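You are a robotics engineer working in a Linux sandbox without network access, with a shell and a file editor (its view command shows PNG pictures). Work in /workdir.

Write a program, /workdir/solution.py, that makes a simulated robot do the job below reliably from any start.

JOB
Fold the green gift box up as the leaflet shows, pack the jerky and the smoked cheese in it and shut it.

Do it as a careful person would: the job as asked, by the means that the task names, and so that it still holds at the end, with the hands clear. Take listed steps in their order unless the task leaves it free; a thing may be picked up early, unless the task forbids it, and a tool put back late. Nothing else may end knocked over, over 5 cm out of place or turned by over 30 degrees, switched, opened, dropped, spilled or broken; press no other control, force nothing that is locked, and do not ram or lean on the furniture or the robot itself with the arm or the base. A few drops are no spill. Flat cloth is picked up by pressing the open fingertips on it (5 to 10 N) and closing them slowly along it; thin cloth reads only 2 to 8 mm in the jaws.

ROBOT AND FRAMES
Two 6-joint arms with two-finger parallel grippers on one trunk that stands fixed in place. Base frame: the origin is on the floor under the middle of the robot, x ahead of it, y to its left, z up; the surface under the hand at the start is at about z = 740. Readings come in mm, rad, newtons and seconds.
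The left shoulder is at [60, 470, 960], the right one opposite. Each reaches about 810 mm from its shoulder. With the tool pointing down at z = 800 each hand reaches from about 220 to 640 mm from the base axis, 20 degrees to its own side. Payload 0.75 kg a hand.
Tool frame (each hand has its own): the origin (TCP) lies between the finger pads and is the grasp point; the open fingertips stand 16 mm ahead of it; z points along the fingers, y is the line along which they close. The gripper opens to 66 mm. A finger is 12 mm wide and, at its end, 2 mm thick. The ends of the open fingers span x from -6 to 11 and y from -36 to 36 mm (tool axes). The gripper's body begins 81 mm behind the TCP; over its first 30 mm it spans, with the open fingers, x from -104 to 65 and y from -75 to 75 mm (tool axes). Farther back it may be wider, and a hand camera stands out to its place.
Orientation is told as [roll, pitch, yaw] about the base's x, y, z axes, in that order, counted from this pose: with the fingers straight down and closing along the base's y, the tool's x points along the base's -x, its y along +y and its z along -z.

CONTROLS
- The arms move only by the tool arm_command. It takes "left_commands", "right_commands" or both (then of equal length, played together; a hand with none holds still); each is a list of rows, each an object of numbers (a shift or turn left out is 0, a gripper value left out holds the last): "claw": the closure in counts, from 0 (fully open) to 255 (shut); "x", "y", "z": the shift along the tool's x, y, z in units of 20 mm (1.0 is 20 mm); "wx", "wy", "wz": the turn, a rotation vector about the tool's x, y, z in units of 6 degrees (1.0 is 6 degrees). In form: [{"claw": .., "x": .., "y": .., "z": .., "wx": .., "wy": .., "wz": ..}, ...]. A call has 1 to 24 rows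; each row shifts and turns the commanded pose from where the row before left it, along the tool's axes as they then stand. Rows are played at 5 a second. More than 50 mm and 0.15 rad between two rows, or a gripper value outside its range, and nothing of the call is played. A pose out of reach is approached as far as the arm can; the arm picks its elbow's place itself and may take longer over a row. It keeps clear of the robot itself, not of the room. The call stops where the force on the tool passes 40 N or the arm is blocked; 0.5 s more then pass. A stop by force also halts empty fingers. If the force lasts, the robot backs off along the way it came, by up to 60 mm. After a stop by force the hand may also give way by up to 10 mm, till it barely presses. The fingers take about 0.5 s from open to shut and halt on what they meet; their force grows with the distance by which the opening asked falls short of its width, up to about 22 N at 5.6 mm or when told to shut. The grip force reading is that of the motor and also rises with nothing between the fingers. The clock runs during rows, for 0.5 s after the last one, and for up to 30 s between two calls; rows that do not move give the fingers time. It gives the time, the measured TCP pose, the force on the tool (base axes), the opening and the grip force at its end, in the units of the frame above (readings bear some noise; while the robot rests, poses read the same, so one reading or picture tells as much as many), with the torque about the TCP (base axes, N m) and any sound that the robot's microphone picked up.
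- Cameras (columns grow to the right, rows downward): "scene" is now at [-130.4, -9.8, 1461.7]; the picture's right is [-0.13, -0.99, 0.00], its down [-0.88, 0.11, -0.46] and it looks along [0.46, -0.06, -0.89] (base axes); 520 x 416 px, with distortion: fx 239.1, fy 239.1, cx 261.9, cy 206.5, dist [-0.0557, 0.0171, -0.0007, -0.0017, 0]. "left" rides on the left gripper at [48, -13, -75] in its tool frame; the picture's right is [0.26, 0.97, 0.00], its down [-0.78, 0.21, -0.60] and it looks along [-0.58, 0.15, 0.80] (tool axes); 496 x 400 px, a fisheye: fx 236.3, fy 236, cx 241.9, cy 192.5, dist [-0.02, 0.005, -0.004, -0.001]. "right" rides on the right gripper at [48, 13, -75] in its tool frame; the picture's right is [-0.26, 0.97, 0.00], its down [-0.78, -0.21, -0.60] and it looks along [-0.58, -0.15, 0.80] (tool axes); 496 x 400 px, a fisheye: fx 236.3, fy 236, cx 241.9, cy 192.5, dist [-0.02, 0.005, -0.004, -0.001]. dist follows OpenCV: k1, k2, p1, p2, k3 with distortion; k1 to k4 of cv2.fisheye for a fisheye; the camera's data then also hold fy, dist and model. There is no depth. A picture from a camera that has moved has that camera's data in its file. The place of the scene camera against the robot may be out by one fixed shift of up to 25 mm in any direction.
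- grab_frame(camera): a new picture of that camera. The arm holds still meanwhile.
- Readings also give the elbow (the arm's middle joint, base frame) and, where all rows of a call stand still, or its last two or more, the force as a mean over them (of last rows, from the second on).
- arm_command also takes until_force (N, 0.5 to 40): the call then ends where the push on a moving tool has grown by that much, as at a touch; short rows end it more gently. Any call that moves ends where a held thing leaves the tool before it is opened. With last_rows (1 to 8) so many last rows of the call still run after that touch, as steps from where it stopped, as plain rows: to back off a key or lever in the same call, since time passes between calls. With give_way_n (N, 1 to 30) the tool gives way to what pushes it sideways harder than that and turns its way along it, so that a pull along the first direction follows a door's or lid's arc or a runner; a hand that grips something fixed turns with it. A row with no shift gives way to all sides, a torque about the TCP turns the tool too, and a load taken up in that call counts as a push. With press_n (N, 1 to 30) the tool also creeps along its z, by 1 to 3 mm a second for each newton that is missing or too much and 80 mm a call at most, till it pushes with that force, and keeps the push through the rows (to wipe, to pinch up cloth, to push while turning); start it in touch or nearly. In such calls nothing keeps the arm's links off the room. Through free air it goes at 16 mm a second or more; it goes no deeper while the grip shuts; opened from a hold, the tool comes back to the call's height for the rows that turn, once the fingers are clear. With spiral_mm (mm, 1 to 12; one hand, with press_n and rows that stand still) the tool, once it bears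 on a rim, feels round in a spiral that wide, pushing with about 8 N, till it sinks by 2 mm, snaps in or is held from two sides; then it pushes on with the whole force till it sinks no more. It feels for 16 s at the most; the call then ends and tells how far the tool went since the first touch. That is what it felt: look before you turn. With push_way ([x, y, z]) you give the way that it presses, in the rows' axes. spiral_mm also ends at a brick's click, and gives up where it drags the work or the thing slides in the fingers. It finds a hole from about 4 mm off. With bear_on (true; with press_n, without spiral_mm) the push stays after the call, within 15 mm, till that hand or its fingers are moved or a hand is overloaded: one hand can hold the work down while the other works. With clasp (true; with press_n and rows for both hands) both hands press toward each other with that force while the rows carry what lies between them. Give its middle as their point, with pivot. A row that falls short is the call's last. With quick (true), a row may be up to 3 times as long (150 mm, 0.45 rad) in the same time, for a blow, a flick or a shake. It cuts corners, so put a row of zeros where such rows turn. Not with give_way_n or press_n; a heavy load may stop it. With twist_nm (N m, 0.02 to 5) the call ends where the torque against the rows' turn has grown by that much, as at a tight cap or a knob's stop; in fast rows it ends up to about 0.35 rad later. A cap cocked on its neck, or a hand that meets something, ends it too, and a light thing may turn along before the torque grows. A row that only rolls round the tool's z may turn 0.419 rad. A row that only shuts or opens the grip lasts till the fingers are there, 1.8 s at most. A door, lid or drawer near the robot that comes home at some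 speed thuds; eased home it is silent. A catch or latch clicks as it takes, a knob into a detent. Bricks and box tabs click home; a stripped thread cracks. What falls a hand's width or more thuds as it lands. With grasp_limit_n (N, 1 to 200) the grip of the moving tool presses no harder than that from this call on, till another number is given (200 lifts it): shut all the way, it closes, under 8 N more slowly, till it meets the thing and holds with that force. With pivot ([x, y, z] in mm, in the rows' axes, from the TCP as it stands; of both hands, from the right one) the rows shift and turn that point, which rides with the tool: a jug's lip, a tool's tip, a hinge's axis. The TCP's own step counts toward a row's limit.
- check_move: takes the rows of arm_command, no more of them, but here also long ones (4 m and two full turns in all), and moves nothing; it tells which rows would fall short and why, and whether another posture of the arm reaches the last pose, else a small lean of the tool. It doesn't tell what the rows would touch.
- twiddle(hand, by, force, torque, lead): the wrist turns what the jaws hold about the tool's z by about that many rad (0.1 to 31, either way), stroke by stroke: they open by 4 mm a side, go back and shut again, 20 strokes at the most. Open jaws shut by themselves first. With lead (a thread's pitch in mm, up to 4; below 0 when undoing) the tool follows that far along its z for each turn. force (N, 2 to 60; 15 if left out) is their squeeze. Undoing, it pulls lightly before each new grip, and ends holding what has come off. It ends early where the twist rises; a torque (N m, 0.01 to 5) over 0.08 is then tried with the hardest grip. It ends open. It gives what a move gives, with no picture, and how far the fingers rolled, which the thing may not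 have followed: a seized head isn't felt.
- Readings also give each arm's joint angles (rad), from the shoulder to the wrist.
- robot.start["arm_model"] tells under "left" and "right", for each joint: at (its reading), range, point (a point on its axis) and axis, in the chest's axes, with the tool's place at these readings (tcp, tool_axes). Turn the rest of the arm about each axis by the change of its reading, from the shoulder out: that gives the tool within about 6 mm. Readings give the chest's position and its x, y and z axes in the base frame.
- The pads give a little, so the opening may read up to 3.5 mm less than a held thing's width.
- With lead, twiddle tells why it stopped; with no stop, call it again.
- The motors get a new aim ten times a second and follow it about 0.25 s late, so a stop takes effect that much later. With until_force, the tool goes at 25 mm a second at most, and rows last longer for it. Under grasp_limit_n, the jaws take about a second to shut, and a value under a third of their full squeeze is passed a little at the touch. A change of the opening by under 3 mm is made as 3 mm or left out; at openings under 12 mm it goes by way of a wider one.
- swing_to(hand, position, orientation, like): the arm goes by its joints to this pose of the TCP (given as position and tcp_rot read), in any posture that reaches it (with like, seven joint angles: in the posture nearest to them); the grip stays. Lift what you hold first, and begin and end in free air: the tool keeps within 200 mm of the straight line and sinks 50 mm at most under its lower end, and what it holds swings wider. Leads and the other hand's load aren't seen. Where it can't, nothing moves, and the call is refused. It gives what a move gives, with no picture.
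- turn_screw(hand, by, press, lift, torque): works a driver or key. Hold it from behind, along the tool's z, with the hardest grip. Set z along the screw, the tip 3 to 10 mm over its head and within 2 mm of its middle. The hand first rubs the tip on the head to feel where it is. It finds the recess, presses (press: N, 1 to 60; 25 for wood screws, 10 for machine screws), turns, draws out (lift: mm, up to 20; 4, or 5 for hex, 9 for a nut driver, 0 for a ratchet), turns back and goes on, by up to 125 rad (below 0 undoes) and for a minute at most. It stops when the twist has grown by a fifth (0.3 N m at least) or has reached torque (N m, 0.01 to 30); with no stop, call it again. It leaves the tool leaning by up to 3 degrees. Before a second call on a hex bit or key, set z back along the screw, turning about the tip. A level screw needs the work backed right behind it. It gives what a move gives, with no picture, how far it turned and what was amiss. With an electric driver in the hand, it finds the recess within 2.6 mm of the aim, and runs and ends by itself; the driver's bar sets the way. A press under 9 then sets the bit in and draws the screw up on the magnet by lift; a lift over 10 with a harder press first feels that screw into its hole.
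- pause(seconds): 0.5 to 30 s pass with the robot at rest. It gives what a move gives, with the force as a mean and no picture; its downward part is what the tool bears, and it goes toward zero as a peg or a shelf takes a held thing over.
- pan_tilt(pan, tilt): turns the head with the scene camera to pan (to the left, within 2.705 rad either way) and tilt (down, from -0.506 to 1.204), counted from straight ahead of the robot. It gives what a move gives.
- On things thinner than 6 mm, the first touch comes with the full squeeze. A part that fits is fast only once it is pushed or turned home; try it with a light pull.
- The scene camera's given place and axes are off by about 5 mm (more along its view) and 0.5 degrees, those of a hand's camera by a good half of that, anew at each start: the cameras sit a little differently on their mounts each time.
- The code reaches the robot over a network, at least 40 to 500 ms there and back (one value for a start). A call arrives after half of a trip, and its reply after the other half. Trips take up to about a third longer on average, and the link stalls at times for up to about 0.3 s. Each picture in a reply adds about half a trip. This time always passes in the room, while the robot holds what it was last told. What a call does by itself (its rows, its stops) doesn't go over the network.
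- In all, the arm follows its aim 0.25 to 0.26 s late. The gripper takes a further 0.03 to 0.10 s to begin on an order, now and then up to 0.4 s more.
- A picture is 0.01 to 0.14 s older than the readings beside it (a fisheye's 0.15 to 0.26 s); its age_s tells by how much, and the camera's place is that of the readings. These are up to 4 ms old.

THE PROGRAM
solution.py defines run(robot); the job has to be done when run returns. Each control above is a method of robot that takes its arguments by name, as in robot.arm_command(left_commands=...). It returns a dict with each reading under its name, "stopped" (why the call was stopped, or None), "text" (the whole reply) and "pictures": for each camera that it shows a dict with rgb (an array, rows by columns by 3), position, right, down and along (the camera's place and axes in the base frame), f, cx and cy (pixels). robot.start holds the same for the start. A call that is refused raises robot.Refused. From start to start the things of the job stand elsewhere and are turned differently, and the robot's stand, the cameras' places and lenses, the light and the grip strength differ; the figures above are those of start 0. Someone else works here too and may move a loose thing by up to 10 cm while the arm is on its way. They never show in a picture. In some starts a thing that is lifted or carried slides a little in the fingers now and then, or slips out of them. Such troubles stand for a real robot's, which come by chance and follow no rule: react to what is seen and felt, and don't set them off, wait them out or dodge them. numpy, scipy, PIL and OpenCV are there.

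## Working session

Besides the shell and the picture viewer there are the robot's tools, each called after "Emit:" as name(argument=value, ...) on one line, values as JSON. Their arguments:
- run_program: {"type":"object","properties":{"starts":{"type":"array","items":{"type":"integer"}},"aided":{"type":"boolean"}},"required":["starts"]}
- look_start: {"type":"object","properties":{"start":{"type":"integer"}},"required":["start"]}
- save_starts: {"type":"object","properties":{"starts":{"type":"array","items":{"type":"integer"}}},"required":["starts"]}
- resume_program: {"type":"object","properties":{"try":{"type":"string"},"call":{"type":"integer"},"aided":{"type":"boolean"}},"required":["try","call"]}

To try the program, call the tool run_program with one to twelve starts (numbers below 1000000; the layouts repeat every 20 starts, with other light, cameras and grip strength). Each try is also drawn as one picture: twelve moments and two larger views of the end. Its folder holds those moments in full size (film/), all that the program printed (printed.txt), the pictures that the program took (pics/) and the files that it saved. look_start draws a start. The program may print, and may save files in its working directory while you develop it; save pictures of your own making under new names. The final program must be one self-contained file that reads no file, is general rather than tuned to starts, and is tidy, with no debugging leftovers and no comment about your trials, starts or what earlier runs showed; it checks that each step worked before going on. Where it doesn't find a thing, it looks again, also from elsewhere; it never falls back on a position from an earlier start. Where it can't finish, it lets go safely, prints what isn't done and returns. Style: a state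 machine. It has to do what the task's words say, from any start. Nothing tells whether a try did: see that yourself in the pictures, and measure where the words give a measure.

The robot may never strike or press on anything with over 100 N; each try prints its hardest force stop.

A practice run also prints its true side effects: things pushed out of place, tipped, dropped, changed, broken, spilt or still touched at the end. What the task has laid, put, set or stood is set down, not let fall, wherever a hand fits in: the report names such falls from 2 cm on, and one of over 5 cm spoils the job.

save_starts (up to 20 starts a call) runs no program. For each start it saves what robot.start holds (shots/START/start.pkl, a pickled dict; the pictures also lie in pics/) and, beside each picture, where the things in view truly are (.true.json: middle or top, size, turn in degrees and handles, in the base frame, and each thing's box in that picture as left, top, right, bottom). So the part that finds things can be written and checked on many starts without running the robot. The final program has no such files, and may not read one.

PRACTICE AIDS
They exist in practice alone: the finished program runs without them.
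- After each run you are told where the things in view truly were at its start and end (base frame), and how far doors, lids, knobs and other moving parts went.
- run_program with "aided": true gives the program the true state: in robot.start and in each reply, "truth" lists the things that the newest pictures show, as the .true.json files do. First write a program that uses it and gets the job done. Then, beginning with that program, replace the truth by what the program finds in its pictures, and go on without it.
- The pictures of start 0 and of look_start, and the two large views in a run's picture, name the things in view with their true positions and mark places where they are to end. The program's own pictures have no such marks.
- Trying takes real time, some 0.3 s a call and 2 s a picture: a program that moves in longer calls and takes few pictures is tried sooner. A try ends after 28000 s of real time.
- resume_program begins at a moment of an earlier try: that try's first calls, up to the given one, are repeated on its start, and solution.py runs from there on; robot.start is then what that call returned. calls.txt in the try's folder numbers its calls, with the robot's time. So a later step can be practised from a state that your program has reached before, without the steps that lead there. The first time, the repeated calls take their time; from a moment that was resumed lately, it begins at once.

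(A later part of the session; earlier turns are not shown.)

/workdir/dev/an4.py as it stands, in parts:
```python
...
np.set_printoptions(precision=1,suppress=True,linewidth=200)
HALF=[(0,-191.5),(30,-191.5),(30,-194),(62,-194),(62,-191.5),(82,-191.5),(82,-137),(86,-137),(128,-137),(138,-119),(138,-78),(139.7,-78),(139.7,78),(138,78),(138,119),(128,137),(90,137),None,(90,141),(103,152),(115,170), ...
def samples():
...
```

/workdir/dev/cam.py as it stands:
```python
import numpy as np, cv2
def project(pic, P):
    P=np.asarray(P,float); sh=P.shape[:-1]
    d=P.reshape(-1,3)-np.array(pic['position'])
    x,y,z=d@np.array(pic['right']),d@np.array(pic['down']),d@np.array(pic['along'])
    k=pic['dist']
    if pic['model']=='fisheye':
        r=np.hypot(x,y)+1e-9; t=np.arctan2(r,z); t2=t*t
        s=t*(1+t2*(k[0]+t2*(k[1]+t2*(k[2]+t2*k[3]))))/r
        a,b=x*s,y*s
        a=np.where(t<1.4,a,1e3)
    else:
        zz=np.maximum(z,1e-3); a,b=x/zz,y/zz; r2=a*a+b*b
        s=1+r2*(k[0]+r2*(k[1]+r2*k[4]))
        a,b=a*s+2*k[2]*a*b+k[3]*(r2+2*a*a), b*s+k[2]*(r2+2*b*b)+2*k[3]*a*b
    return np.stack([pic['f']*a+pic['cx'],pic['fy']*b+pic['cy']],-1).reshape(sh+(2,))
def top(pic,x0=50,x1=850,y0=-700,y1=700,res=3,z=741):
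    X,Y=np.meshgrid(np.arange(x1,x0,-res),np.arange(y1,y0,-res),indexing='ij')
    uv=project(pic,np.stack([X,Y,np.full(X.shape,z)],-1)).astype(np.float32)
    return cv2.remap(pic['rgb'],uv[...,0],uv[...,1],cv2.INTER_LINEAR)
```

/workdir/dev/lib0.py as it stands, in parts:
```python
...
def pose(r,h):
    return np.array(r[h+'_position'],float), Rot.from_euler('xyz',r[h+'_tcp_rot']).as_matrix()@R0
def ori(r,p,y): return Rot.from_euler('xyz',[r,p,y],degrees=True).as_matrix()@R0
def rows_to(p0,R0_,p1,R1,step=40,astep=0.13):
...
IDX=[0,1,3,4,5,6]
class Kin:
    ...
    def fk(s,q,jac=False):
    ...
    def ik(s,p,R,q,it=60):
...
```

View /workdir/v.png

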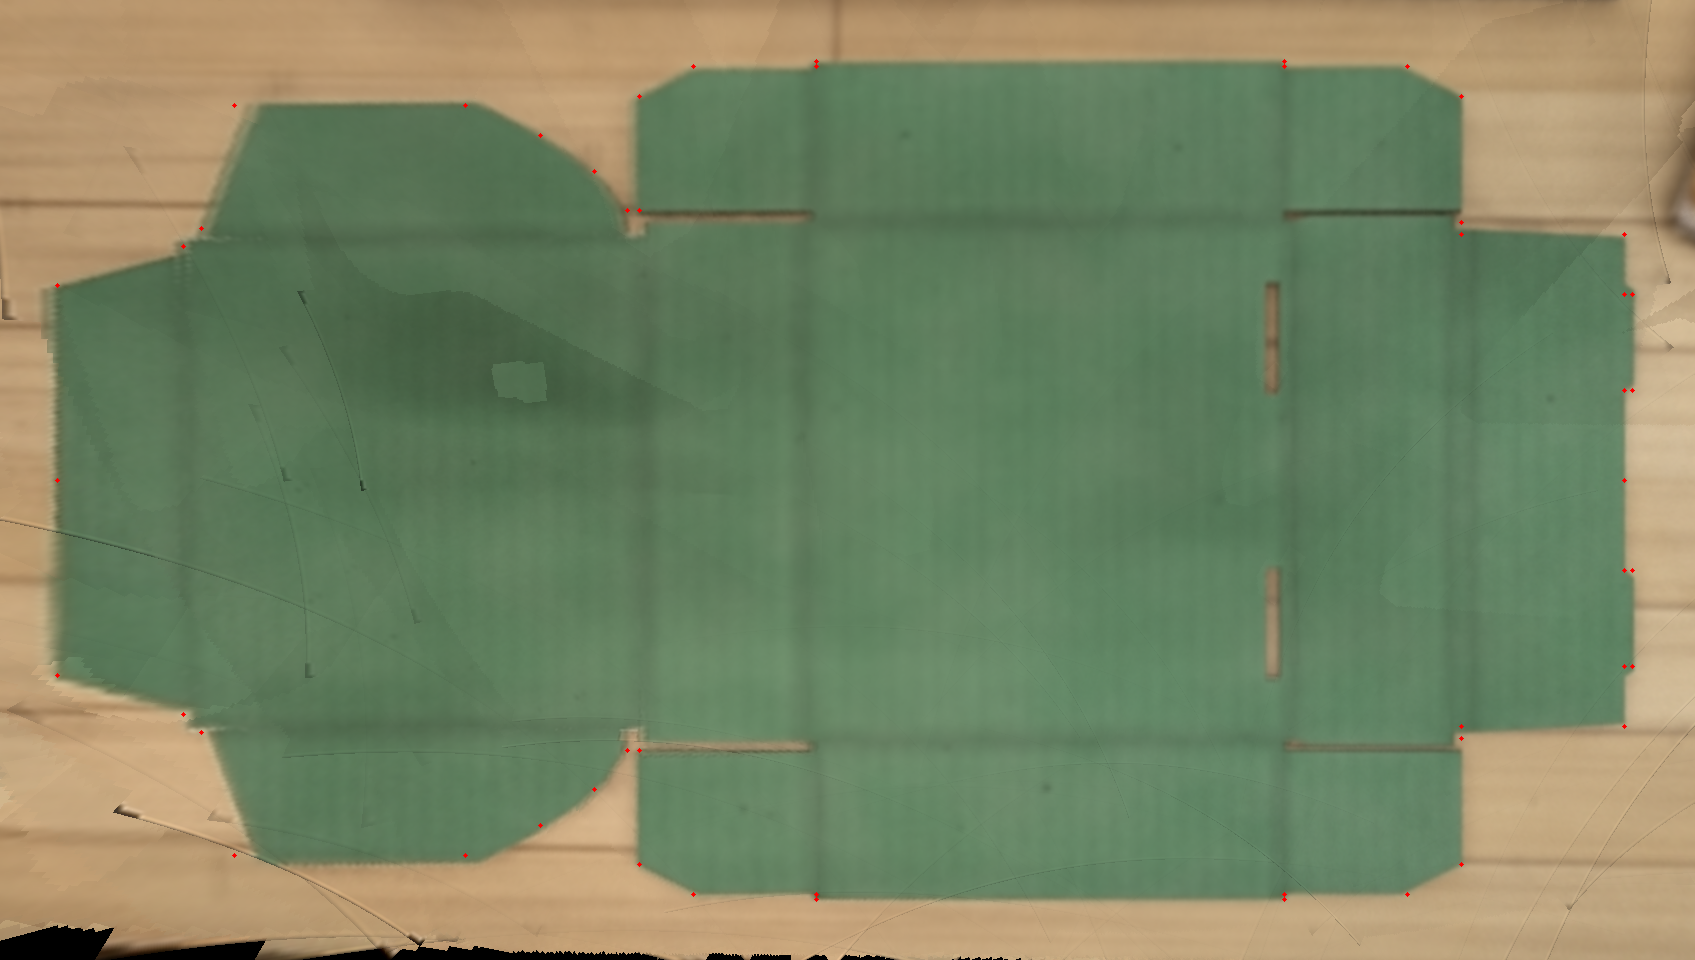

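```bash
cd /workdir; sed -i 's/(82,-191.5),(82,-137),(86,-137),/(81.5,-191.5),(84,-137),None,(90,-137),/; s/None,(90,141),(103,152),(115,170),(125,195),(125,272),(84,283),None,(78,289)/None,(90,142),(103,151),(115,168),(126.5,190),(126.5,265),(84,280),None,(76.5,289)/' dev/an4.py; python3 dev/an4.py >/dev/null; cat > dev/an5.py <<'E'
import sys; sys.path.insert(0,'/workdir/dev')
from lib0 import *
np.set_printoptions(precision=2,suppress=True,linewidth=200)
out=pickle.load(open('fit004.pkl','rb'))
log=pickle.load(open('runs/004_start0/log.pkl','rb'))
K={h:Kin(log[0][3]['arm_model'][h]) for h in('left','right')}
pics=[r['pictures'][h] for k,h,c,r in log[1:] if k=='pic' and h!='scene']
def sk(a): return np.array([[0,-a[2],a[1]],[a[2],0,-a[0]],[-a[1],a[0],0]])
for hand in K:
  for model in (['base'],['base','cam'],['joint','cam'],['joint','cam','shift'],['joint','cam','base'],['base','cam','lash'],['base','cam','lin'],['base','cam','joint','lash']):
    A=[];b=[];AA=[];bb=[];qp=K[hand].at
    for (h,r,x,C,n,m),pic in zip(out,pics):
        if h!=hand: continue
        q=np.array(r[h+'_joint angles'])[IDX];p,R,J,P=K[h].fk(q,True)
        d=np.array(pic['position'])-p
        T=np.eye(6);T[:3,3:]=-sk(d)
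        B={'base':T*([10]*3+[.05]*3),'shift':T[:,:3]*50,'joint':T@J*0.05,'cam':np.kron(np.eye(2),R)*([3]*3+[.006]*3),'lash':T@J*np.sign(q-qp)*0.005,'lin':np.hstack([T*([3]*3+[.01]*3)*(p[i]-[338,0,840][i])/100 for i in range(3)])}
        qp=q
        a=np.hstack([B[k] for k in model]); L=np.linalg.cholesky(np.linalg.inv(C*0.3+np.diag([.3**2]*3+[.001**2]*3))).T
        A.append(L@a);b.append(L@x);AA.append(np.linalg.inv(T)@a);bb.append(np.linalg.inv(T)@x)
    A=np.vstack(A);b=np.hstack(b)
    th=np.linalg.solve(A.T@A+np.eye(A.shape[1]),A.T@b)
    res=np.array([y-a@th for a,y in zip(AA,bb)]);res[:,3:]*=57.3
    print(hand,model,'chi',np.sqrt(np.mean((A@th-b)**2)).round(2),res.std(0), th if len(th)<25 else '')
E
python3 dev/an5.py
```

```text
left ['base'] chi 4.31 [1.82 1.36 1.19 0.38 0.36 0.5 ] [ 0.08  0.27 -0.1  -0.47  0.61  1.37]
left ['base', 'cam'] chi 4.16 [1.83 1.38 1.11 0.34 0.35 0.49] [ 0.1   0.31 -0.03 -0.61  0.59  1.31 -0.03 -0.37  0.28 -1.29  0.2  -0.78]
left ['joint', 'cam'] chi 1.94 [0.95 1.2  0.54 0.21 0.3  0.15] [-0.38 -0.17  0.32  0.87 -0.24  0.61  0.46  0.51  0.91  0.11 -0.07 -0.15]
left ['joint', 'cam', 'shift'] chi 1.83 [1.04 1.11 0.4  0.21 0.31 0.14] [-0.42 -0.06  0.14  0.87 -0.21  0.58  0.24  0.41  0.63 -0.08  0.11 -0.16 -0.06  0.02 -0.  ]
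left ['joint', 'cam', 'base'] chi 1.8 [1.04 1.11 0.35 0.22 0.31 0.14] [-0.39  0.    0.17  0.87 -0.2   0.57  0.21  0.37  0.6  -0.21  0.25 -0.13 -0.16  0.07  0.17 -0.09 -0.07  0.07]
left ['base', 'cam', 'lash'] chi 3.85 [1.75 1.53 0.95 0.29 0.39 0.45] [ 0.07  0.31 -0.03 -0.61  0.57  1.31 -0.16 -0.46  0.17 -1.31  0.52 -0.81  0.04  0.28  0.54 -0.08  0.88 -0.45]
left ['base', 'cam', 'lin'] chi 3.22 [1.83 1.25 1.06 0.24 0.3  0.34] 
left ['base', 'cam', 'joint', 'lash'] chi 1.79 [1.03 1.1  0.33 0.22 0.31 0.14] [-0.15  0.07  0.15 -0.09 -0.07  0.07  0.23  0.37  0.57 -0.19  0.23 -0.14 -0.38 -0.    0.17  0.86 -0.2   0.57 -0.03  0.02  0.01 -0.05  0.06 -0.  ]
right ['base'] chi 4.65 [1.56 1.97 1.82 0.42 0.44 0.34] [ 0.04 -0.08  0.62  0.05  0.62 -1.06]
right ['base', 'cam'] chi 3.4 [1.15 1.66 1.46 0.21 0.28 0.33] [ 0.21 -0.17  0.35  0.1   0.54 -0.52  0.73  1.18 -0.54 -0.45 -0.45  4.62]
right ['joint', 'cam'] chi 2.1 [1.03 1.28 0.58 0.18 0.25 0.22] [-0.23  0.11 -0.13  0.48  0.27  0.67  0.95  0.81 -1.63 -0.56 -0.57  0.44]
right ['joint', 'cam', 'shift'] chi 1.64 [0.86 1.04 0.53 0.16 0.23 0.19] [-0.04  0.05  0.09  0.51  0.13  0.82  1.13  0.51 -0.88 -0.9  -1.05  0.14  0.12 -0.02  0.07]
right ['joint', 'cam', 'base'] chi 1.57 [0.85 0.99 0.5  0.15 0.23 0.18] [-0.07  0.1   0.1   0.6   0.13  0.87  1.18  0.45 -0.91 -1.05 -1.05  0.19  0.61 -0.06  0.48 -0.   -0.13  0.13]
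right ['base', 'cam', 'lash'] chi 3.37 [1.16 1.63 1.44 0.21 0.27 0.33] [ 0.2  -0.17  0.31  0.09  0.54 -0.5   0.73  1.22 -0.65 -0.5  -0.58  4.77 -0.03 -0.11 -0.13  0.16 -0.04  0.11]
right ['base', 'cam', 'lin'] chi 2.62 [0.96 1.39 1.14 0.19 0.24 0.26] 
right ['base', 'cam', 'joint', 'lash'] chi 1.54 [0.81 0.95 0.5  0.16 0.23 0.18] [ 0.62 -0.09  0.5  -0.   -0.13  0.12  1.17  0.47 -0.93 -1.01 -1.09  0.19 -0.06  0.12  0.08  0.6   0.14  0.87  0.03  0.07  0.15  0.07  0.11  0.05]
```

```bash
cd /workdir
cat > solution.py <<'E'
import sys; sys.path.insert(0,'/workdir/dev')
from lib0 import *
def run(robot):
    r=robot.start; log=[]; rng=np.random.default_rng(1)
    K={h:Kin(r['arm_model'][h]) for h in('left','right')}
    log.append(('start',None,r))
    C={h:pose(r,h) for h in K}
    def go(tag,T,step=40,wait=2,**kw):
        rows={h:rows_to(*C[h],*T[h],step=step) for h in T}
        n=max(len(x) for x in rows.values())+wait
        for h in rows: rows[h]+=[{'claw':255}]*(n-len(rows[h]))
        r=robot.arm_command(**{h+'_commands':x for h,x in rows.items()},**kw); C.update(T)
        log.append((tag,dict(C),r)); return r
    b={'left':np.array([340,130,800.]),'right':np.array([300,-170,800.])}
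    O={'left':ori(0,0,-45),'right':ori(0,0,45)}
    go('a',{h:(b[h]+[0,0,100],O[h]) for h in K})
    go('a',{h:(b[h],O[h]) for h in K})
    for ax in range(3):
        for d in (4,8,12,16,12,8,4,0,-4,-8,-12,-8,-4,0):
            go('free',{h:(b[h]+np.eye(3)[ax]*d,O[h]) for h in K})
    for z in (780,770,765,760,755,750,745,740,735,730,735,740,745):
        go('press',{h:(np.r_[b[h][:2],z],O[h]) for h in K})
    for d in (5,10,15,20,25,30):
        go('drag',{'right':(np.r_[b['right'][:2]+np.array([-.78,.62])*d,745],O['right'])})
    go('up',{h:(b[h],O[h]) for h in K})
    r=go('until',{h:(b[h]-[0,0,60],O[h]) for h in ['left']},step=5,until_force=5,wait=0); print(r['text'],r['stopped'])
    r=robot.arm_command(left_commands=[{'z':-2},{},{},{}]); print(r['text'])
    pickle.dump(log,open('log.pkl','wb'))
E
cat > dev/an6.py <<'E'
import sys,glob; sys.path.insert(0,'/workdir/dev')
from lib0 import *
np.set_printoptions(precision=1,suppress=True,linewidth=200)
log=pickle.load(open(sorted(glob.glob('runs/*/log.pkl'))[-1],'rb'))
K={h:Kin(log[0][2]['arm_model'][h]) for h in('left','right')}
for h in K:
  for i,(k,C,r) in enumerate(log[1:]):
    if h=='left' and k in('drag','free'): continue
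    q=np.array(r[h+'_joint angles'])[IDX]; p,R=pose(r,h)
    qc,e=K[h].ik(*C[h],q)
    print(h[0],k,C[h][0],p-C[h][0],'qe',((qc-q)*1000).round().astype(int),'F',np.array(r.get(h+'_mean force',[0])),r['stopped'] or '')
E
```

```text
(no output)
```

Emit:
run_program(starts=[0], aided=true)

```text
start 0: the program ran to its end; ended at 87 s after 66 calls; force stops 1, the hardest at 40 N; side effects: none; picture: runs/005_start0/film.png
truly, at the start (base frame, mm): green gift box middle [338.0, 16.0, 741.0], turned 1.0 degrees; jerky middle [381.0, -315.0, 750.0], turned 174.0 degrees; green gift box inside top [338.0, 17.0, 743.0], turned 1.0 degrees; smoked cheese middle [466.0, -228.0, 751.0], turned 161.0 degrees; green gift box left side middle [224.0, 14.0, 741.0], turned to -0.0 degrees (shut 90.0, open 0.0); green gift box back wall middle [336.0, 124.0, 741.0], turned to -0.0 degrees (shut 90.0, open 0.0); green gift box left back ear middle [223.0, 122.0, 741.0], turned to 0.0 degrees (shut 90.0, open 0.0); green gift box front wall middle [339.0, -93.0, 741.0], turned to -0.0 degrees (shut 90.0, open 0.0); green gift box left front ear middle [226.0, -93.0, 741.0], turned to -0.0 degrees (shut 90.0, open 0.0); condenser middle [408.0, -513.0, 748.0], turned -90.0 degrees; green gift box wall top middle [340.0, -122.0, 741.0], turned to -0.0 degrees (shut 90.0, open 0.0); breaker points middle [333.0, -513.0, 748.0], turned -90.0 degrees; green gift box right side middle [451.0, 17.0, 741.0], turned to -0.0 degrees (shut 90.0, open 0.0); green gift box inner wall middle [340.0, -152.0, 741.0], turned to -0.0 degrees (shut 90.0, open 0.0); green gift box right back ear middle [449.0, 125.0, 741.0], turned to 0.0 degrees (shut 90.0, open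 0.0); green gift box right front ear middle [452.0, -90.0, 741.0], turned to -0.0 degrees (shut 90.0, open 0.0)
truly, at the end (base frame, mm): green gift box middle [338.0, 16.0, 742.0], turned 1.0 degrees; jerky middle [381.0, -315.0, 750.0], turned 174.0 degrees; green gift box inside top [338.0, 18.0, 743.0], turned 1.0 degrees; smoked cheese middle [466.0, -228.0, 751.0], turned 161.0 degrees; green gift box back wall middle [336.0, 124.0, 741.0], turned to -0.0 degrees (shut 90.0, open 0.0); green gift box inner wall middle [340.0, -152.0, 742.0], turned to -0.0 degrees (shut 90.0, open 0.0); green gift box wall top middle [340.0, -122.0, 742.0], turned to -0.0 degrees (shut 90.0, open 0.0); green gift box lid middle [334.0, 227.0, 741.0], turned to 0.0 degrees (shut 90.0, open 0.0); green gift box front wall middle [339.0, -92.0, 742.0], turned to 0.0 degrees (shut 90.0, open 0.0); green gift box right back ear middle [449.0, 125.0, 742.0], turned to 0.0 degrees (shut 90.0, open 0.0); green gift box left back ear middle [223.0, 122.0, 742.0], turned to 0.0 degrees (shut 90.0, open 0.0); green gift box left front ear middle [226.0, -93.0, 742.0], turned to 0.0 degrees (shut 90.0, open 0.0); green gift box right lid wing middle [437.0, 232.0, 742.0], turned to 0.0 degrees (shut 90.0, open 0.0); green gift box left lid wing middle [232.0, 229.0, 742.0], turned to 0.0 degrees (shut 90.0, open 0.0); green gift box right side middle [451.0, 18.0, 742.0], turned to 0.0 degrees (shut 90.0, open 0.0); green gift box left side middle [225.0, 14.0, 742.0], turned to 0.0 degrees (shut 90.0, open 0.0)
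truly, parts that move: green gift box left side turns from 90 (shut) to 0 (open) degrees: -0 at the start, -0 to -0 on the way, 0 at the end; green gift box back wall turns from 90 (shut) to 0 (open) degrees: -0 at the start, -0 to -0 on the way, -0 at the end; green gift box left back ear turns from 90 (shut) to 0 (open) degrees: 0 at the start, 0 to 0 on the way, 0 at the end; green gift box front wall turns from 90 (shut) to 0 (open) degrees: -0 at the start, -0 to -0 on the way, 0 at the end; green gift box left front ear turns from 90 (shut) to 0 (open) degrees: -0 at the start, -0 to -0 on the way, 0 at the end; green gift box wall top turns from 90 (shut) to 0 (open) degrees: -0 at the start, -0 to -0 on the way, -0 at the end; green gift box right side turns from 90 (shut) to 0 (open) degrees: -0 at the start, -0 to -0 on the way, 0 at the end; green gift box inner wall turns from 90 (shut) to 0 (open) degrees: -0 at the start, -0 to -0 on the way, -0 at the end
clock: 85.3
left_position: [342.4, 123.1, 763.4]
left_tcp_rot: [-0.011, -0.025, -0.78]
left_ft_force: [-2.2, 1.5, 2.7]
left_wrist_torque: [0.08, 0.08, 0.11]
left_opening: 0.0
left_grip_force: 16.8
left_joint angles: [0.885, 0.625, 0.0, 1.7, 0.01, 0.792, 0.096]
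left_elbow: [202.1, 297.2, 1168.0]
right_position: [299.2, -173.0, 811.4]
right_tcp_rot: [-0.014, 0.007, 0.792]
right_ft_force: [-0.8, 0.3, -5.7]
right_wrist_torque: [0.05, -0.13, -0.04]
right_opening: 0.0
right_grip_force: 0.1
right_joint angles: [0.899, 0.375, 0.0, 1.953, -0.017, 0.824, 0.119]
right_elbow: [163.2, -340.9, 1217.0]
left joints allow a turn about the tool's z of: [3.142, -2.967]
chest position: [0.2, 0.1, 959.9]
chest axes: [[1.0, 0.0, 0.0], [0.0, 1.0, 0.0], [0.0, 0.0, 1.0]]
head pan, tilt: [-0.127, 1.087]
stops so far: 1, the hardest at 40 N None
clock: 86.7
left_position: [339.1, 127.5, 792.7]
left_tcp_rot: [-0.007, -0.002, -0.78]
left_ft_force: [4.0, -4.3, -4.4]
left_mean force: [3.63, -4.15, -5.0]
left_wrist_torque: [-0.08, -0.02, -0.01]
left_opening: 0.0
left_grip_force: 16.8
left_joint angles: [0.883, 0.559, 0.0, 1.7, 0.01, 0.881, 0.096]
left_elbow: [193.0, 308.0, 1182.8]
right_position: [299.5, -172.8, 811.8]
right_tcp_rot: [-0.014, 0.007, 0.791]
right_ft_force: [-1.9, -0.1, -5.6]
right_mean force: [-0.6, 0.45, -5.36]
right_wrist_torque: [0.05, -0.09, -0.01]
right_opening: 0.0
right_grip_force: 0.1
right_joint angles: [0.899, 0.375, 0.0, 1.953, -0.017, 0.824, 0.119]
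right_elbow: [163.2, -340.9, 1217.0]
left joints allow a turn about the tool's z of: [3.142, -2.967]
chest position: [0.2, 0.1, 959.9]
chest axes: [[1.0, 0.0, 0.0], [0.0, 1.0, 0.0], [0.0, 0.0, 1.0]]
head pan, tilt: [-0.127, 1.087]
stops so far: 1, the hardest at 40 N
```

```bash
cd /workdir; python3 dev/an6.py
```

```text
l a [340. 130. 900.] [-0.2 -1.3 -5. ] qe [  1 -11   0  -7   9   0] F [ 6.6 -9.  -1.5] 
l a [340. 130. 800.] [ 1.8 -4.2  5.5] qe [ 1  7  8 -7 -1  2] F [ 0.3 -0.8  3. ] 
l press [340. 130. 780.] [ 0.2 -4.3  5.1] qe [-3  7  7 -9 -3 -2] F [-1.4  1.1  3. ] 
l press [340. 130. 770.] [ 0.8 -5.2  5.4] qe [-3  8  9 -9 -3 -2] F [-0.2 -0.2  2.9] 
l press [340. 130. 765.] [ 1.  -5.1  5.5] qe [-3  7  9 -9 -2  0] F [-0.1 -0.7  3.2] 
l press [340. 130. 760.] [ 1.2 -5.1  6.1] qe [-3 10  8 -9 -1  0] F [ 0.  -0.8  3.2] 
l press [340. 130. 755.] [ 0.7 -4.5  5.1] qe [-3  9  7 -9 -2 -1] F [-0.7  0.7  2.8] 
l press [340. 130. 750.] [ 0.8 -4.8  8.7] qe [-3 17  6 -9 -9 -1] F [-1.8  2.4  8.6] 
l press [340. 130. 745.] [ 1.  -4.8 13.6] qe [ -3  28   5  -9 -19  -1] F [-5.2  5.8 17.8] 
l press [340. 130. 740.] [ 0.9 -4.8 18.8] qe [ -3  40   4 -10 -31  -1] F [-6.9  8.6 23.5] stopped in row 3 (right hand): the force on the tool passed its limit at 40 N (the readings are from after the stop); the commanded pose is now the measured one
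l press [340. 130. 735.] [ 1.6 -5.6 23.9] qe [ -3  52   3 -10 -37  -1] F [-2.5  3.4  6.3] 
l press [340. 130. 730.] [ 1.8 -5.6 28.8] qe [ -1  64   3 -10 -45  -1] F [-6.   7.6 15. ] 
l press [340. 130. 735.] [ 1.7 -5.6 23.8] qe [ -1  52   4 -10 -37  -1] F [-3.3  3.9 11.2] 
l press [340. 130. 740.] [ 1.6 -5.5 18.9] qe [ -1  40   5 -10 -26  -1] F [-0.5  0.3  2.8] 
l press [340. 130. 745.] [ 0.1 -4.2 14. ] qe [ -1  28   6 -10 -26  -1] F [ 1.9 -2.3 -3. ] 
l up [340. 130. 800.] [-2.5 -0.7  9.2] qe [ -1  19   3 -10 -27   0] F [ 0.5 -0.  -4.8] 
l until [340. 130. 740.] [ 2.4 -6.9 23.4] qe [ -3  49   7 -10 -31  -1] F [0] 
r a [ 300. -170.  900.] [ 2.4 -0.9 -0.4] qe [  1   3  -6  12  12 -10] F [2.1 1.8 3.1] 
r a [ 300. -170.  800.] [3.5 0.5 0. ] qe [ 1 -1  2 16 10 -9] F [1.6 1.2 2.7] 
r free [ 304. -170.  800.] [ 0.1 -2.1 -1.6] qe [ -2   2  -9  16  10 -11] F [-4.2 -4.   2.1] 
r free [ 308. -170.  800.] [-0.7 -2.8 -1.1] qe [ -3   2 -11  16   8 -11] F [-6.2 -6.4  2.2] 
r free [ 312. -170.  800.] [-1.1 -2.6 -1.1] qe [ -4   3 -12  16   7 -13] F [-6.2 -5.9  1.9] 
r free [ 316. -170.  800.] [-1.1 -2.  -0.4] qe [ -5   4  -9  16   5 -13] F [-6.  -6.5  1.9] 
r free [ 312. -170.  800.] [ 3.  -1.9 -0.4] qe [ 3 -2  2 16  0 -5] F [-0.3 -1.7  1.1] 
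r free [ 308. -170.  800.] [ 4.  -2.4 -2. ] qe [ 6 -8  4 16  1 -4] F [ 5.1  4.4 -1.4] 
r free [ 304. -170.  800.] [ 4.1 -2.7 -3.9] qe [  7 -14   7  16  -1  -3] F [ 5.8  6.3 -3.5] 
r free [ 300. -170.  800.] [ 3.7 -2.4 -5.1] qe [  6 -17   7  16   1  -3] F [ 6.5  6.6 -4.4] 
r free [ 296. -170.  800.] [ 3.6 -2.1 -5.2] qe [  3 -17   8  16   2  -6] F [ 6.6  6.9 -3.9] 
r free [ 292. -170.  800.] [ 3.8 -2.3 -4.9] qe [  5 -17   7  16   1  -5] F [ 6.4  6.3 -4. ] 
r free [ 288. -170.  800.] [ 4.  -1.6 -5. ] qe [  5 -18  10  16  -1  -5] F [ 6.2  6.5 -4.2] 
r free [ 292. -170.  800.] [-0.3 -2.3 -4.8] qe [ -3 -12   0  17   1 -14] F [ 0.4  1.6 -4.1] 
r free [ 296. -170.  800.] [-1.5 -3.9 -4.2] qe [ -4  -7  -8  17   2 -13] F [-3.  -2.7 -3.2] 
r free [ 300. -170.  800.] [-0.9 -3.6 -2.3] qe [ -1  -1  -8  17   3 -10] F [-4.4 -4.2 -0.4] 
r free [ 300. -166.  800.] [ 1.9 -4.4  0.2] qe [ 6  5 -8 17  2 -4] F [-5.1 -6.6  1.8] 
r free [ 300. -162.  800.] [ 3.2 -6.1  0.3] qe [ 10   7 -11  17   3   1] F [-4.8 -7.2  1.8] 
r free [ 300. -158.  800.] [ 3.3 -5.8  0.5] qe [  9   5 -11  17   3   0] F [-5.2 -7.3  1.8] 
r free [ 300. -154.  800.] [ 3.2 -4.7  0.6] qe [ 6  6 -7 17  2 -1] F [-4.7 -7.1  1.8] 
r free [ 300. -158.  800.] [ 3.5 -0.2  0.3] qe [ 0 -2  6 17 -1 -9] F [2.4 3.  0.3] 
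r free [ 300. -162.  800.] [ 1.5  0.7 -1.9] qe [ -4  -9   8  17  -3 -13] F [ 3.6  6.1 -1.9] 
r free [ 300. -166.  800.] [ 1.8 -0.6 -4.4] qe [ -1 -16  10  17  -2 -11] F [ 4.8  7.8 -3.9] 
r free [ 300. -170.  800.] [ 1.3  0.5 -4.9] qe [ -5 -18  11  17  -1 -12] F [ 5.2  7.3 -4.2] 
r free [ 300. -174.  800.] [ 1.9 -0.7 -5.1] qe [ -2 -17   8  17   0 -10] F [ 4.6  7.4 -4.4] 
r free [ 300. -178.  800.] [ 1.3 -0.8 -4.9] qe [ -2 -15   5  17   3 -11] F [ 5.1  7.1 -4.1] 
r free [ 300. -182.  800.] [ 0.7  0.  -4.7] qe [ -5 -16   6  17   2 -13] F [ 4.9  7.5 -4.2] 
r free [ 300. -178.  800.] [ 0.4 -4.5 -4.6] qe [ 2 -8 -7 17  3 -6] F [-0.3 -0.6 -3.1] 
r free [ 300. -174.  800.] [ 2.  -5.6 -2.4] qe [ 7 -1 -9 17  4 -3] F [-2.5 -4.3 -0.3] 
r free [ 300. -170.  800.] [ 2.  -5.1  0.2] qe [  6   6 -10  17   3  -3] F [-4.7 -7.1  1.8] 
r free [ 300. -170.  804.] [ 1.8 -5.4 -3.1] qe [ 6 -3 -7 17  2 -3] F [-3.  -5.  -0.7] 
r free [ 300. -170.  808.] [ 0.4 -6.8 -6.7] qe [  6 -12  -9  17   3  -3] F [-0.5 -2.  -4.4] 
r free [ 300. -170.  812.] [ 0.6 -6.5 -7.8] qe [  6 -17  -8  17   2  -3] F [-0.2 -1.5 -5.8] 
r free [ 300. -170.  816.] [ 0.5 -6.5 -7.5] qe [  6 -15  -6  17   0  -3] F [-0.2 -1.6 -5.6] 
r free [ 300. -170.  812.] [ 1.8 -4.8 -3.1] qe [ 6 -6 -4 17 -2 -3] F [-1.1 -2.8 -1.2] 
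r free [ 300. -170.  808.] [ 3.1 -2.6  1. ] qe [ 4  4  0 17  0 -5] F [-1.5 -3.7  2.1] 
r free [ 300. -170.  804.] [ 3.9 -1.4  2.1] qe [ 4  4  2 17 -2 -5] F [-1.6 -2.8  2.6] 
r free [ 300. -170.  800.] [ 4.4 -0.8  3. ] qe [ 4  6  4 17 -1 -5] F [ 0.  -1.3  3.3] 
r free [ 300. -170.  796.] [4.8 0.  3. ] qe [ 4  6  6 17  1 -5] F [0.4 0.1 3.5] 
r free [ 300. -170.  792.] [5.  0.3 3.1] qe [ 4  6  5 17  0 -5] F [0.9 0.9 3.2] 
r free [ 300. -170.  788.] [5.1 0.4 3.4] qe [ 4  5  6 17  0 -5] F [0.8 0.6 3.3] 
r free [ 300. -170.  792.] [ 4.1 -1.1 -0.8] qe [ 4 -5  5 17  4 -5] F [ 0.9  0.9 -0.1] 
r free [ 300. -170.  796.] [ 2.7 -2.6 -4.6] qe [  4 -14   4  17   1  -5] F [ 2.9  3.5 -4.3] 
r free [ 300. -170.  800.] [ 1.7 -3.9 -6. ] qe [  4 -17   2  17   1  -5] F [ 2.8  2.8 -5.2] 
r press [ 300. -170.  780.] [5.2 0.7 3.7] qe [ 4  6  7 17  0 -5] F [1.1 1.1 3.2] 
r press [ 300. -170.  770.] [5.1 0.8 3.4] qe [ 4  5  6 17 -1 -5] F [1.1 1.3 3.4] 
r press [ 300. -170.  765.] [4.9 0.3 3. ] qe [ 4  6  7 17 -1 -5] F [ 0.6 -0.   3.1] 
r press [ 300. -170.  760.] [5.4 0.8 3.7] qe [ 4  7  7 17  0 -5] F [1.  1.1 3. ] 
r press [ 300. -170.  755.] [5.1 0.5 3.6] qe [ 2  7  6 19 -3 -5] F [0.5 0.1 5.9] 
r press [ 300. -170.  750.] [5.2 0.5 8.5] qe [  4  20   5  19 -16  -5] F [-2.9 -3.4 17.4] 
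r press [ 300. -170.  745.] [ 5.4  0.5 13.4] qe [  4  33   4  21 -26  -7] F [-4.7 -6.7 28.3] 
r press [ 300. -170.  740.] [ 6.9 -0.9 18.9] qe [  8  47   3  21 -41  -7] F [ -8.4 -10.1  36.5] stopped in row 3 (right hand): the force on the tool passed its limit at 40 N (the readings are from after the stop); the commanded pose is now the measured one
r press [ 300. -170.  735.] [ 7.1 -0.5 23.8] qe [  8  60   2  21 -49  -7] F [-3.5 -4.8 11.2] 
r press [ 300. -170.  730.] [ 7.2 -0.5 28.6] qe [  8  74   1  21 -61  -7] F [-4.9 -7.9 21.9] 
r press [ 300. -170.  735.] [ 7.2 -0.5 23.7] qe [  8  60   2  21 -49  -7] F [-4.  -5.7 14. ] 
r press [ 300. -170.  740.] [ 7.  -0.5 18.8] qe [  8  47   3  21 -39  -7] F [1.9 0.9 3.3] 
r press [ 300. -170.  745.] [ 5.5 -2.2 13.8] qe [  8  33   4  19 -35  -7] F [ 2.9  3.1 -4.4] 
r drag [ 296.1 -166.9  745. ] [ 5.6 -2.2 14. ] qe [  8  33   4  19 -35   1] F [ 4.4  3.6 -5. ] 
r drag [ 292.2 -163.8  745. ] [ 6.2 -2.7 14.1] qe [ 11  36   4  19 -37   2] F [ 4.   4.  -5.3] 
r drag [ 288.3 -160.7  745. ] [ 6.3 -3.1 14.4] qe [ 12  36   3  19 -37   2] F [ 3.4  3.1 -4.8] 
r drag [ 284.4 -157.6  745. ] [ 6.5 -3.2 14.2] qe [ 13  36   3  19 -37   0] F [ 3.1  2.9 -4.7] 
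r drag [ 280.5 -154.5  745. ] [ 6.3 -3.6 14.7] qe [ 12  37   1  19 -37   1] F [ 2.3  1.3 -4. ] 
r drag [ 276.6 -151.4  745. ] [ 6.1 -3.2 14.6] qe [ 12  37   0  21 -38  -1] F [ 1.3  0.2 -2.9] 
r up [ 300. -170.  800.] [-1.2 -3.3 10.5] qe [ -3  27   0  17 -39  -9] F [-1.1 -1.  -5. ] 
r until [ 300. -170.  800.] [-0.8 -3.  11.4] qe [ -3  29   2  17 -41  -9] F [0] 
```

```bash
cd /workdir
cat > dev/an7.py <<'E'
import sys,glob; sys.path.insert(0,'/workdir/dev')
from lib0 import *
from cam import *
rows=[]
for h in('left','right'):
    A=[]
    for s in range(20):
        d=pickle.load(open(f'shots/{s}/start.pkl','rb')); pic=d['pictures'][h]
        A.append(pic['rgb'].astype(float))
        if s<3: print(h,pic['f'],pic['cx'],pic['cy'],pic['dist'], (pose(d,h)[1].T@(np.array(pic['position'])-pose(d,h)[0])).round(1),(pose(d,h)[1].T@pic['along']).round(3),d[h+'_opening'])
    log=pickle.load(open('runs/004_start0/log.pkl','rb'))
    ims=[r['pictures'][h]['rgb'].astype(float) for k,hh,c,r in log[1:] if k=='pic' and hh==h]
    m=np.mean(ims,0); d=log[0][3]; pic=d['pictures'][h]; p,R=pose(d,h)
    m=(255*(m/255)**0.5).astype(np.uint8)[:,:,::-1]
    s=3.4; im=cv2.resize(m,None,fx=s,fy=s,interpolation=cv2.INTER_CUBIC)
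    for y in(-33,33):
        for x,col in((-6,(0,0,255)),(0,(0,255,255)),(6,(255,0,255)),(11,(255,0,0))):
            for z in(16,0,-20,-40):
                uv=project(pic,p+R@[x,y,z]); cv2.circle(im,tuple(int(v) for v in (uv+.5)*s-.5),3,col,-1)
    rows.append(im[int(110*s):int(370*s)][::-1,::-1])
cv2.imwrite('v.png',np.vstack(rows))
E
python3 dev/an7.py
```

```text
left 236.3 241.9 192.5 [-0.02   0.005 -0.004 -0.001] [ 47.6 -13.  -75.1] [-0.578  0.152  0.802] 66.0
left 236.3 241.9 192.5 [-0.02   0.005 -0.004 -0.001] [ 47.6 -12.7 -74.7] [-0.577  0.153  0.802] 65.9
left 236.3 241.9 192.5 [-0.02   0.005 -0.004 -0.001] [ 49.5 -12.6 -74.2] [-0.576  0.151  0.803] 66.0
right 236.3 241.9 192.5 [-0.02   0.005 -0.004 -0.001] [ 47.7  11.5 -73.6] [-0.578 -0.153  0.801] 66.0
right 236.3 241.9 192.5 [-0.02   0.005 -0.004 -0.001] [ 47.1  12.7 -73.8] [-0.576 -0.153  0.803] 65.9
right 236.3 241.9 192.5 [-0.02   0.005 -0.004 -0.001] [ 46.9  12.9 -73.8] [-0.575 -0.154  0.803] 66.0
```

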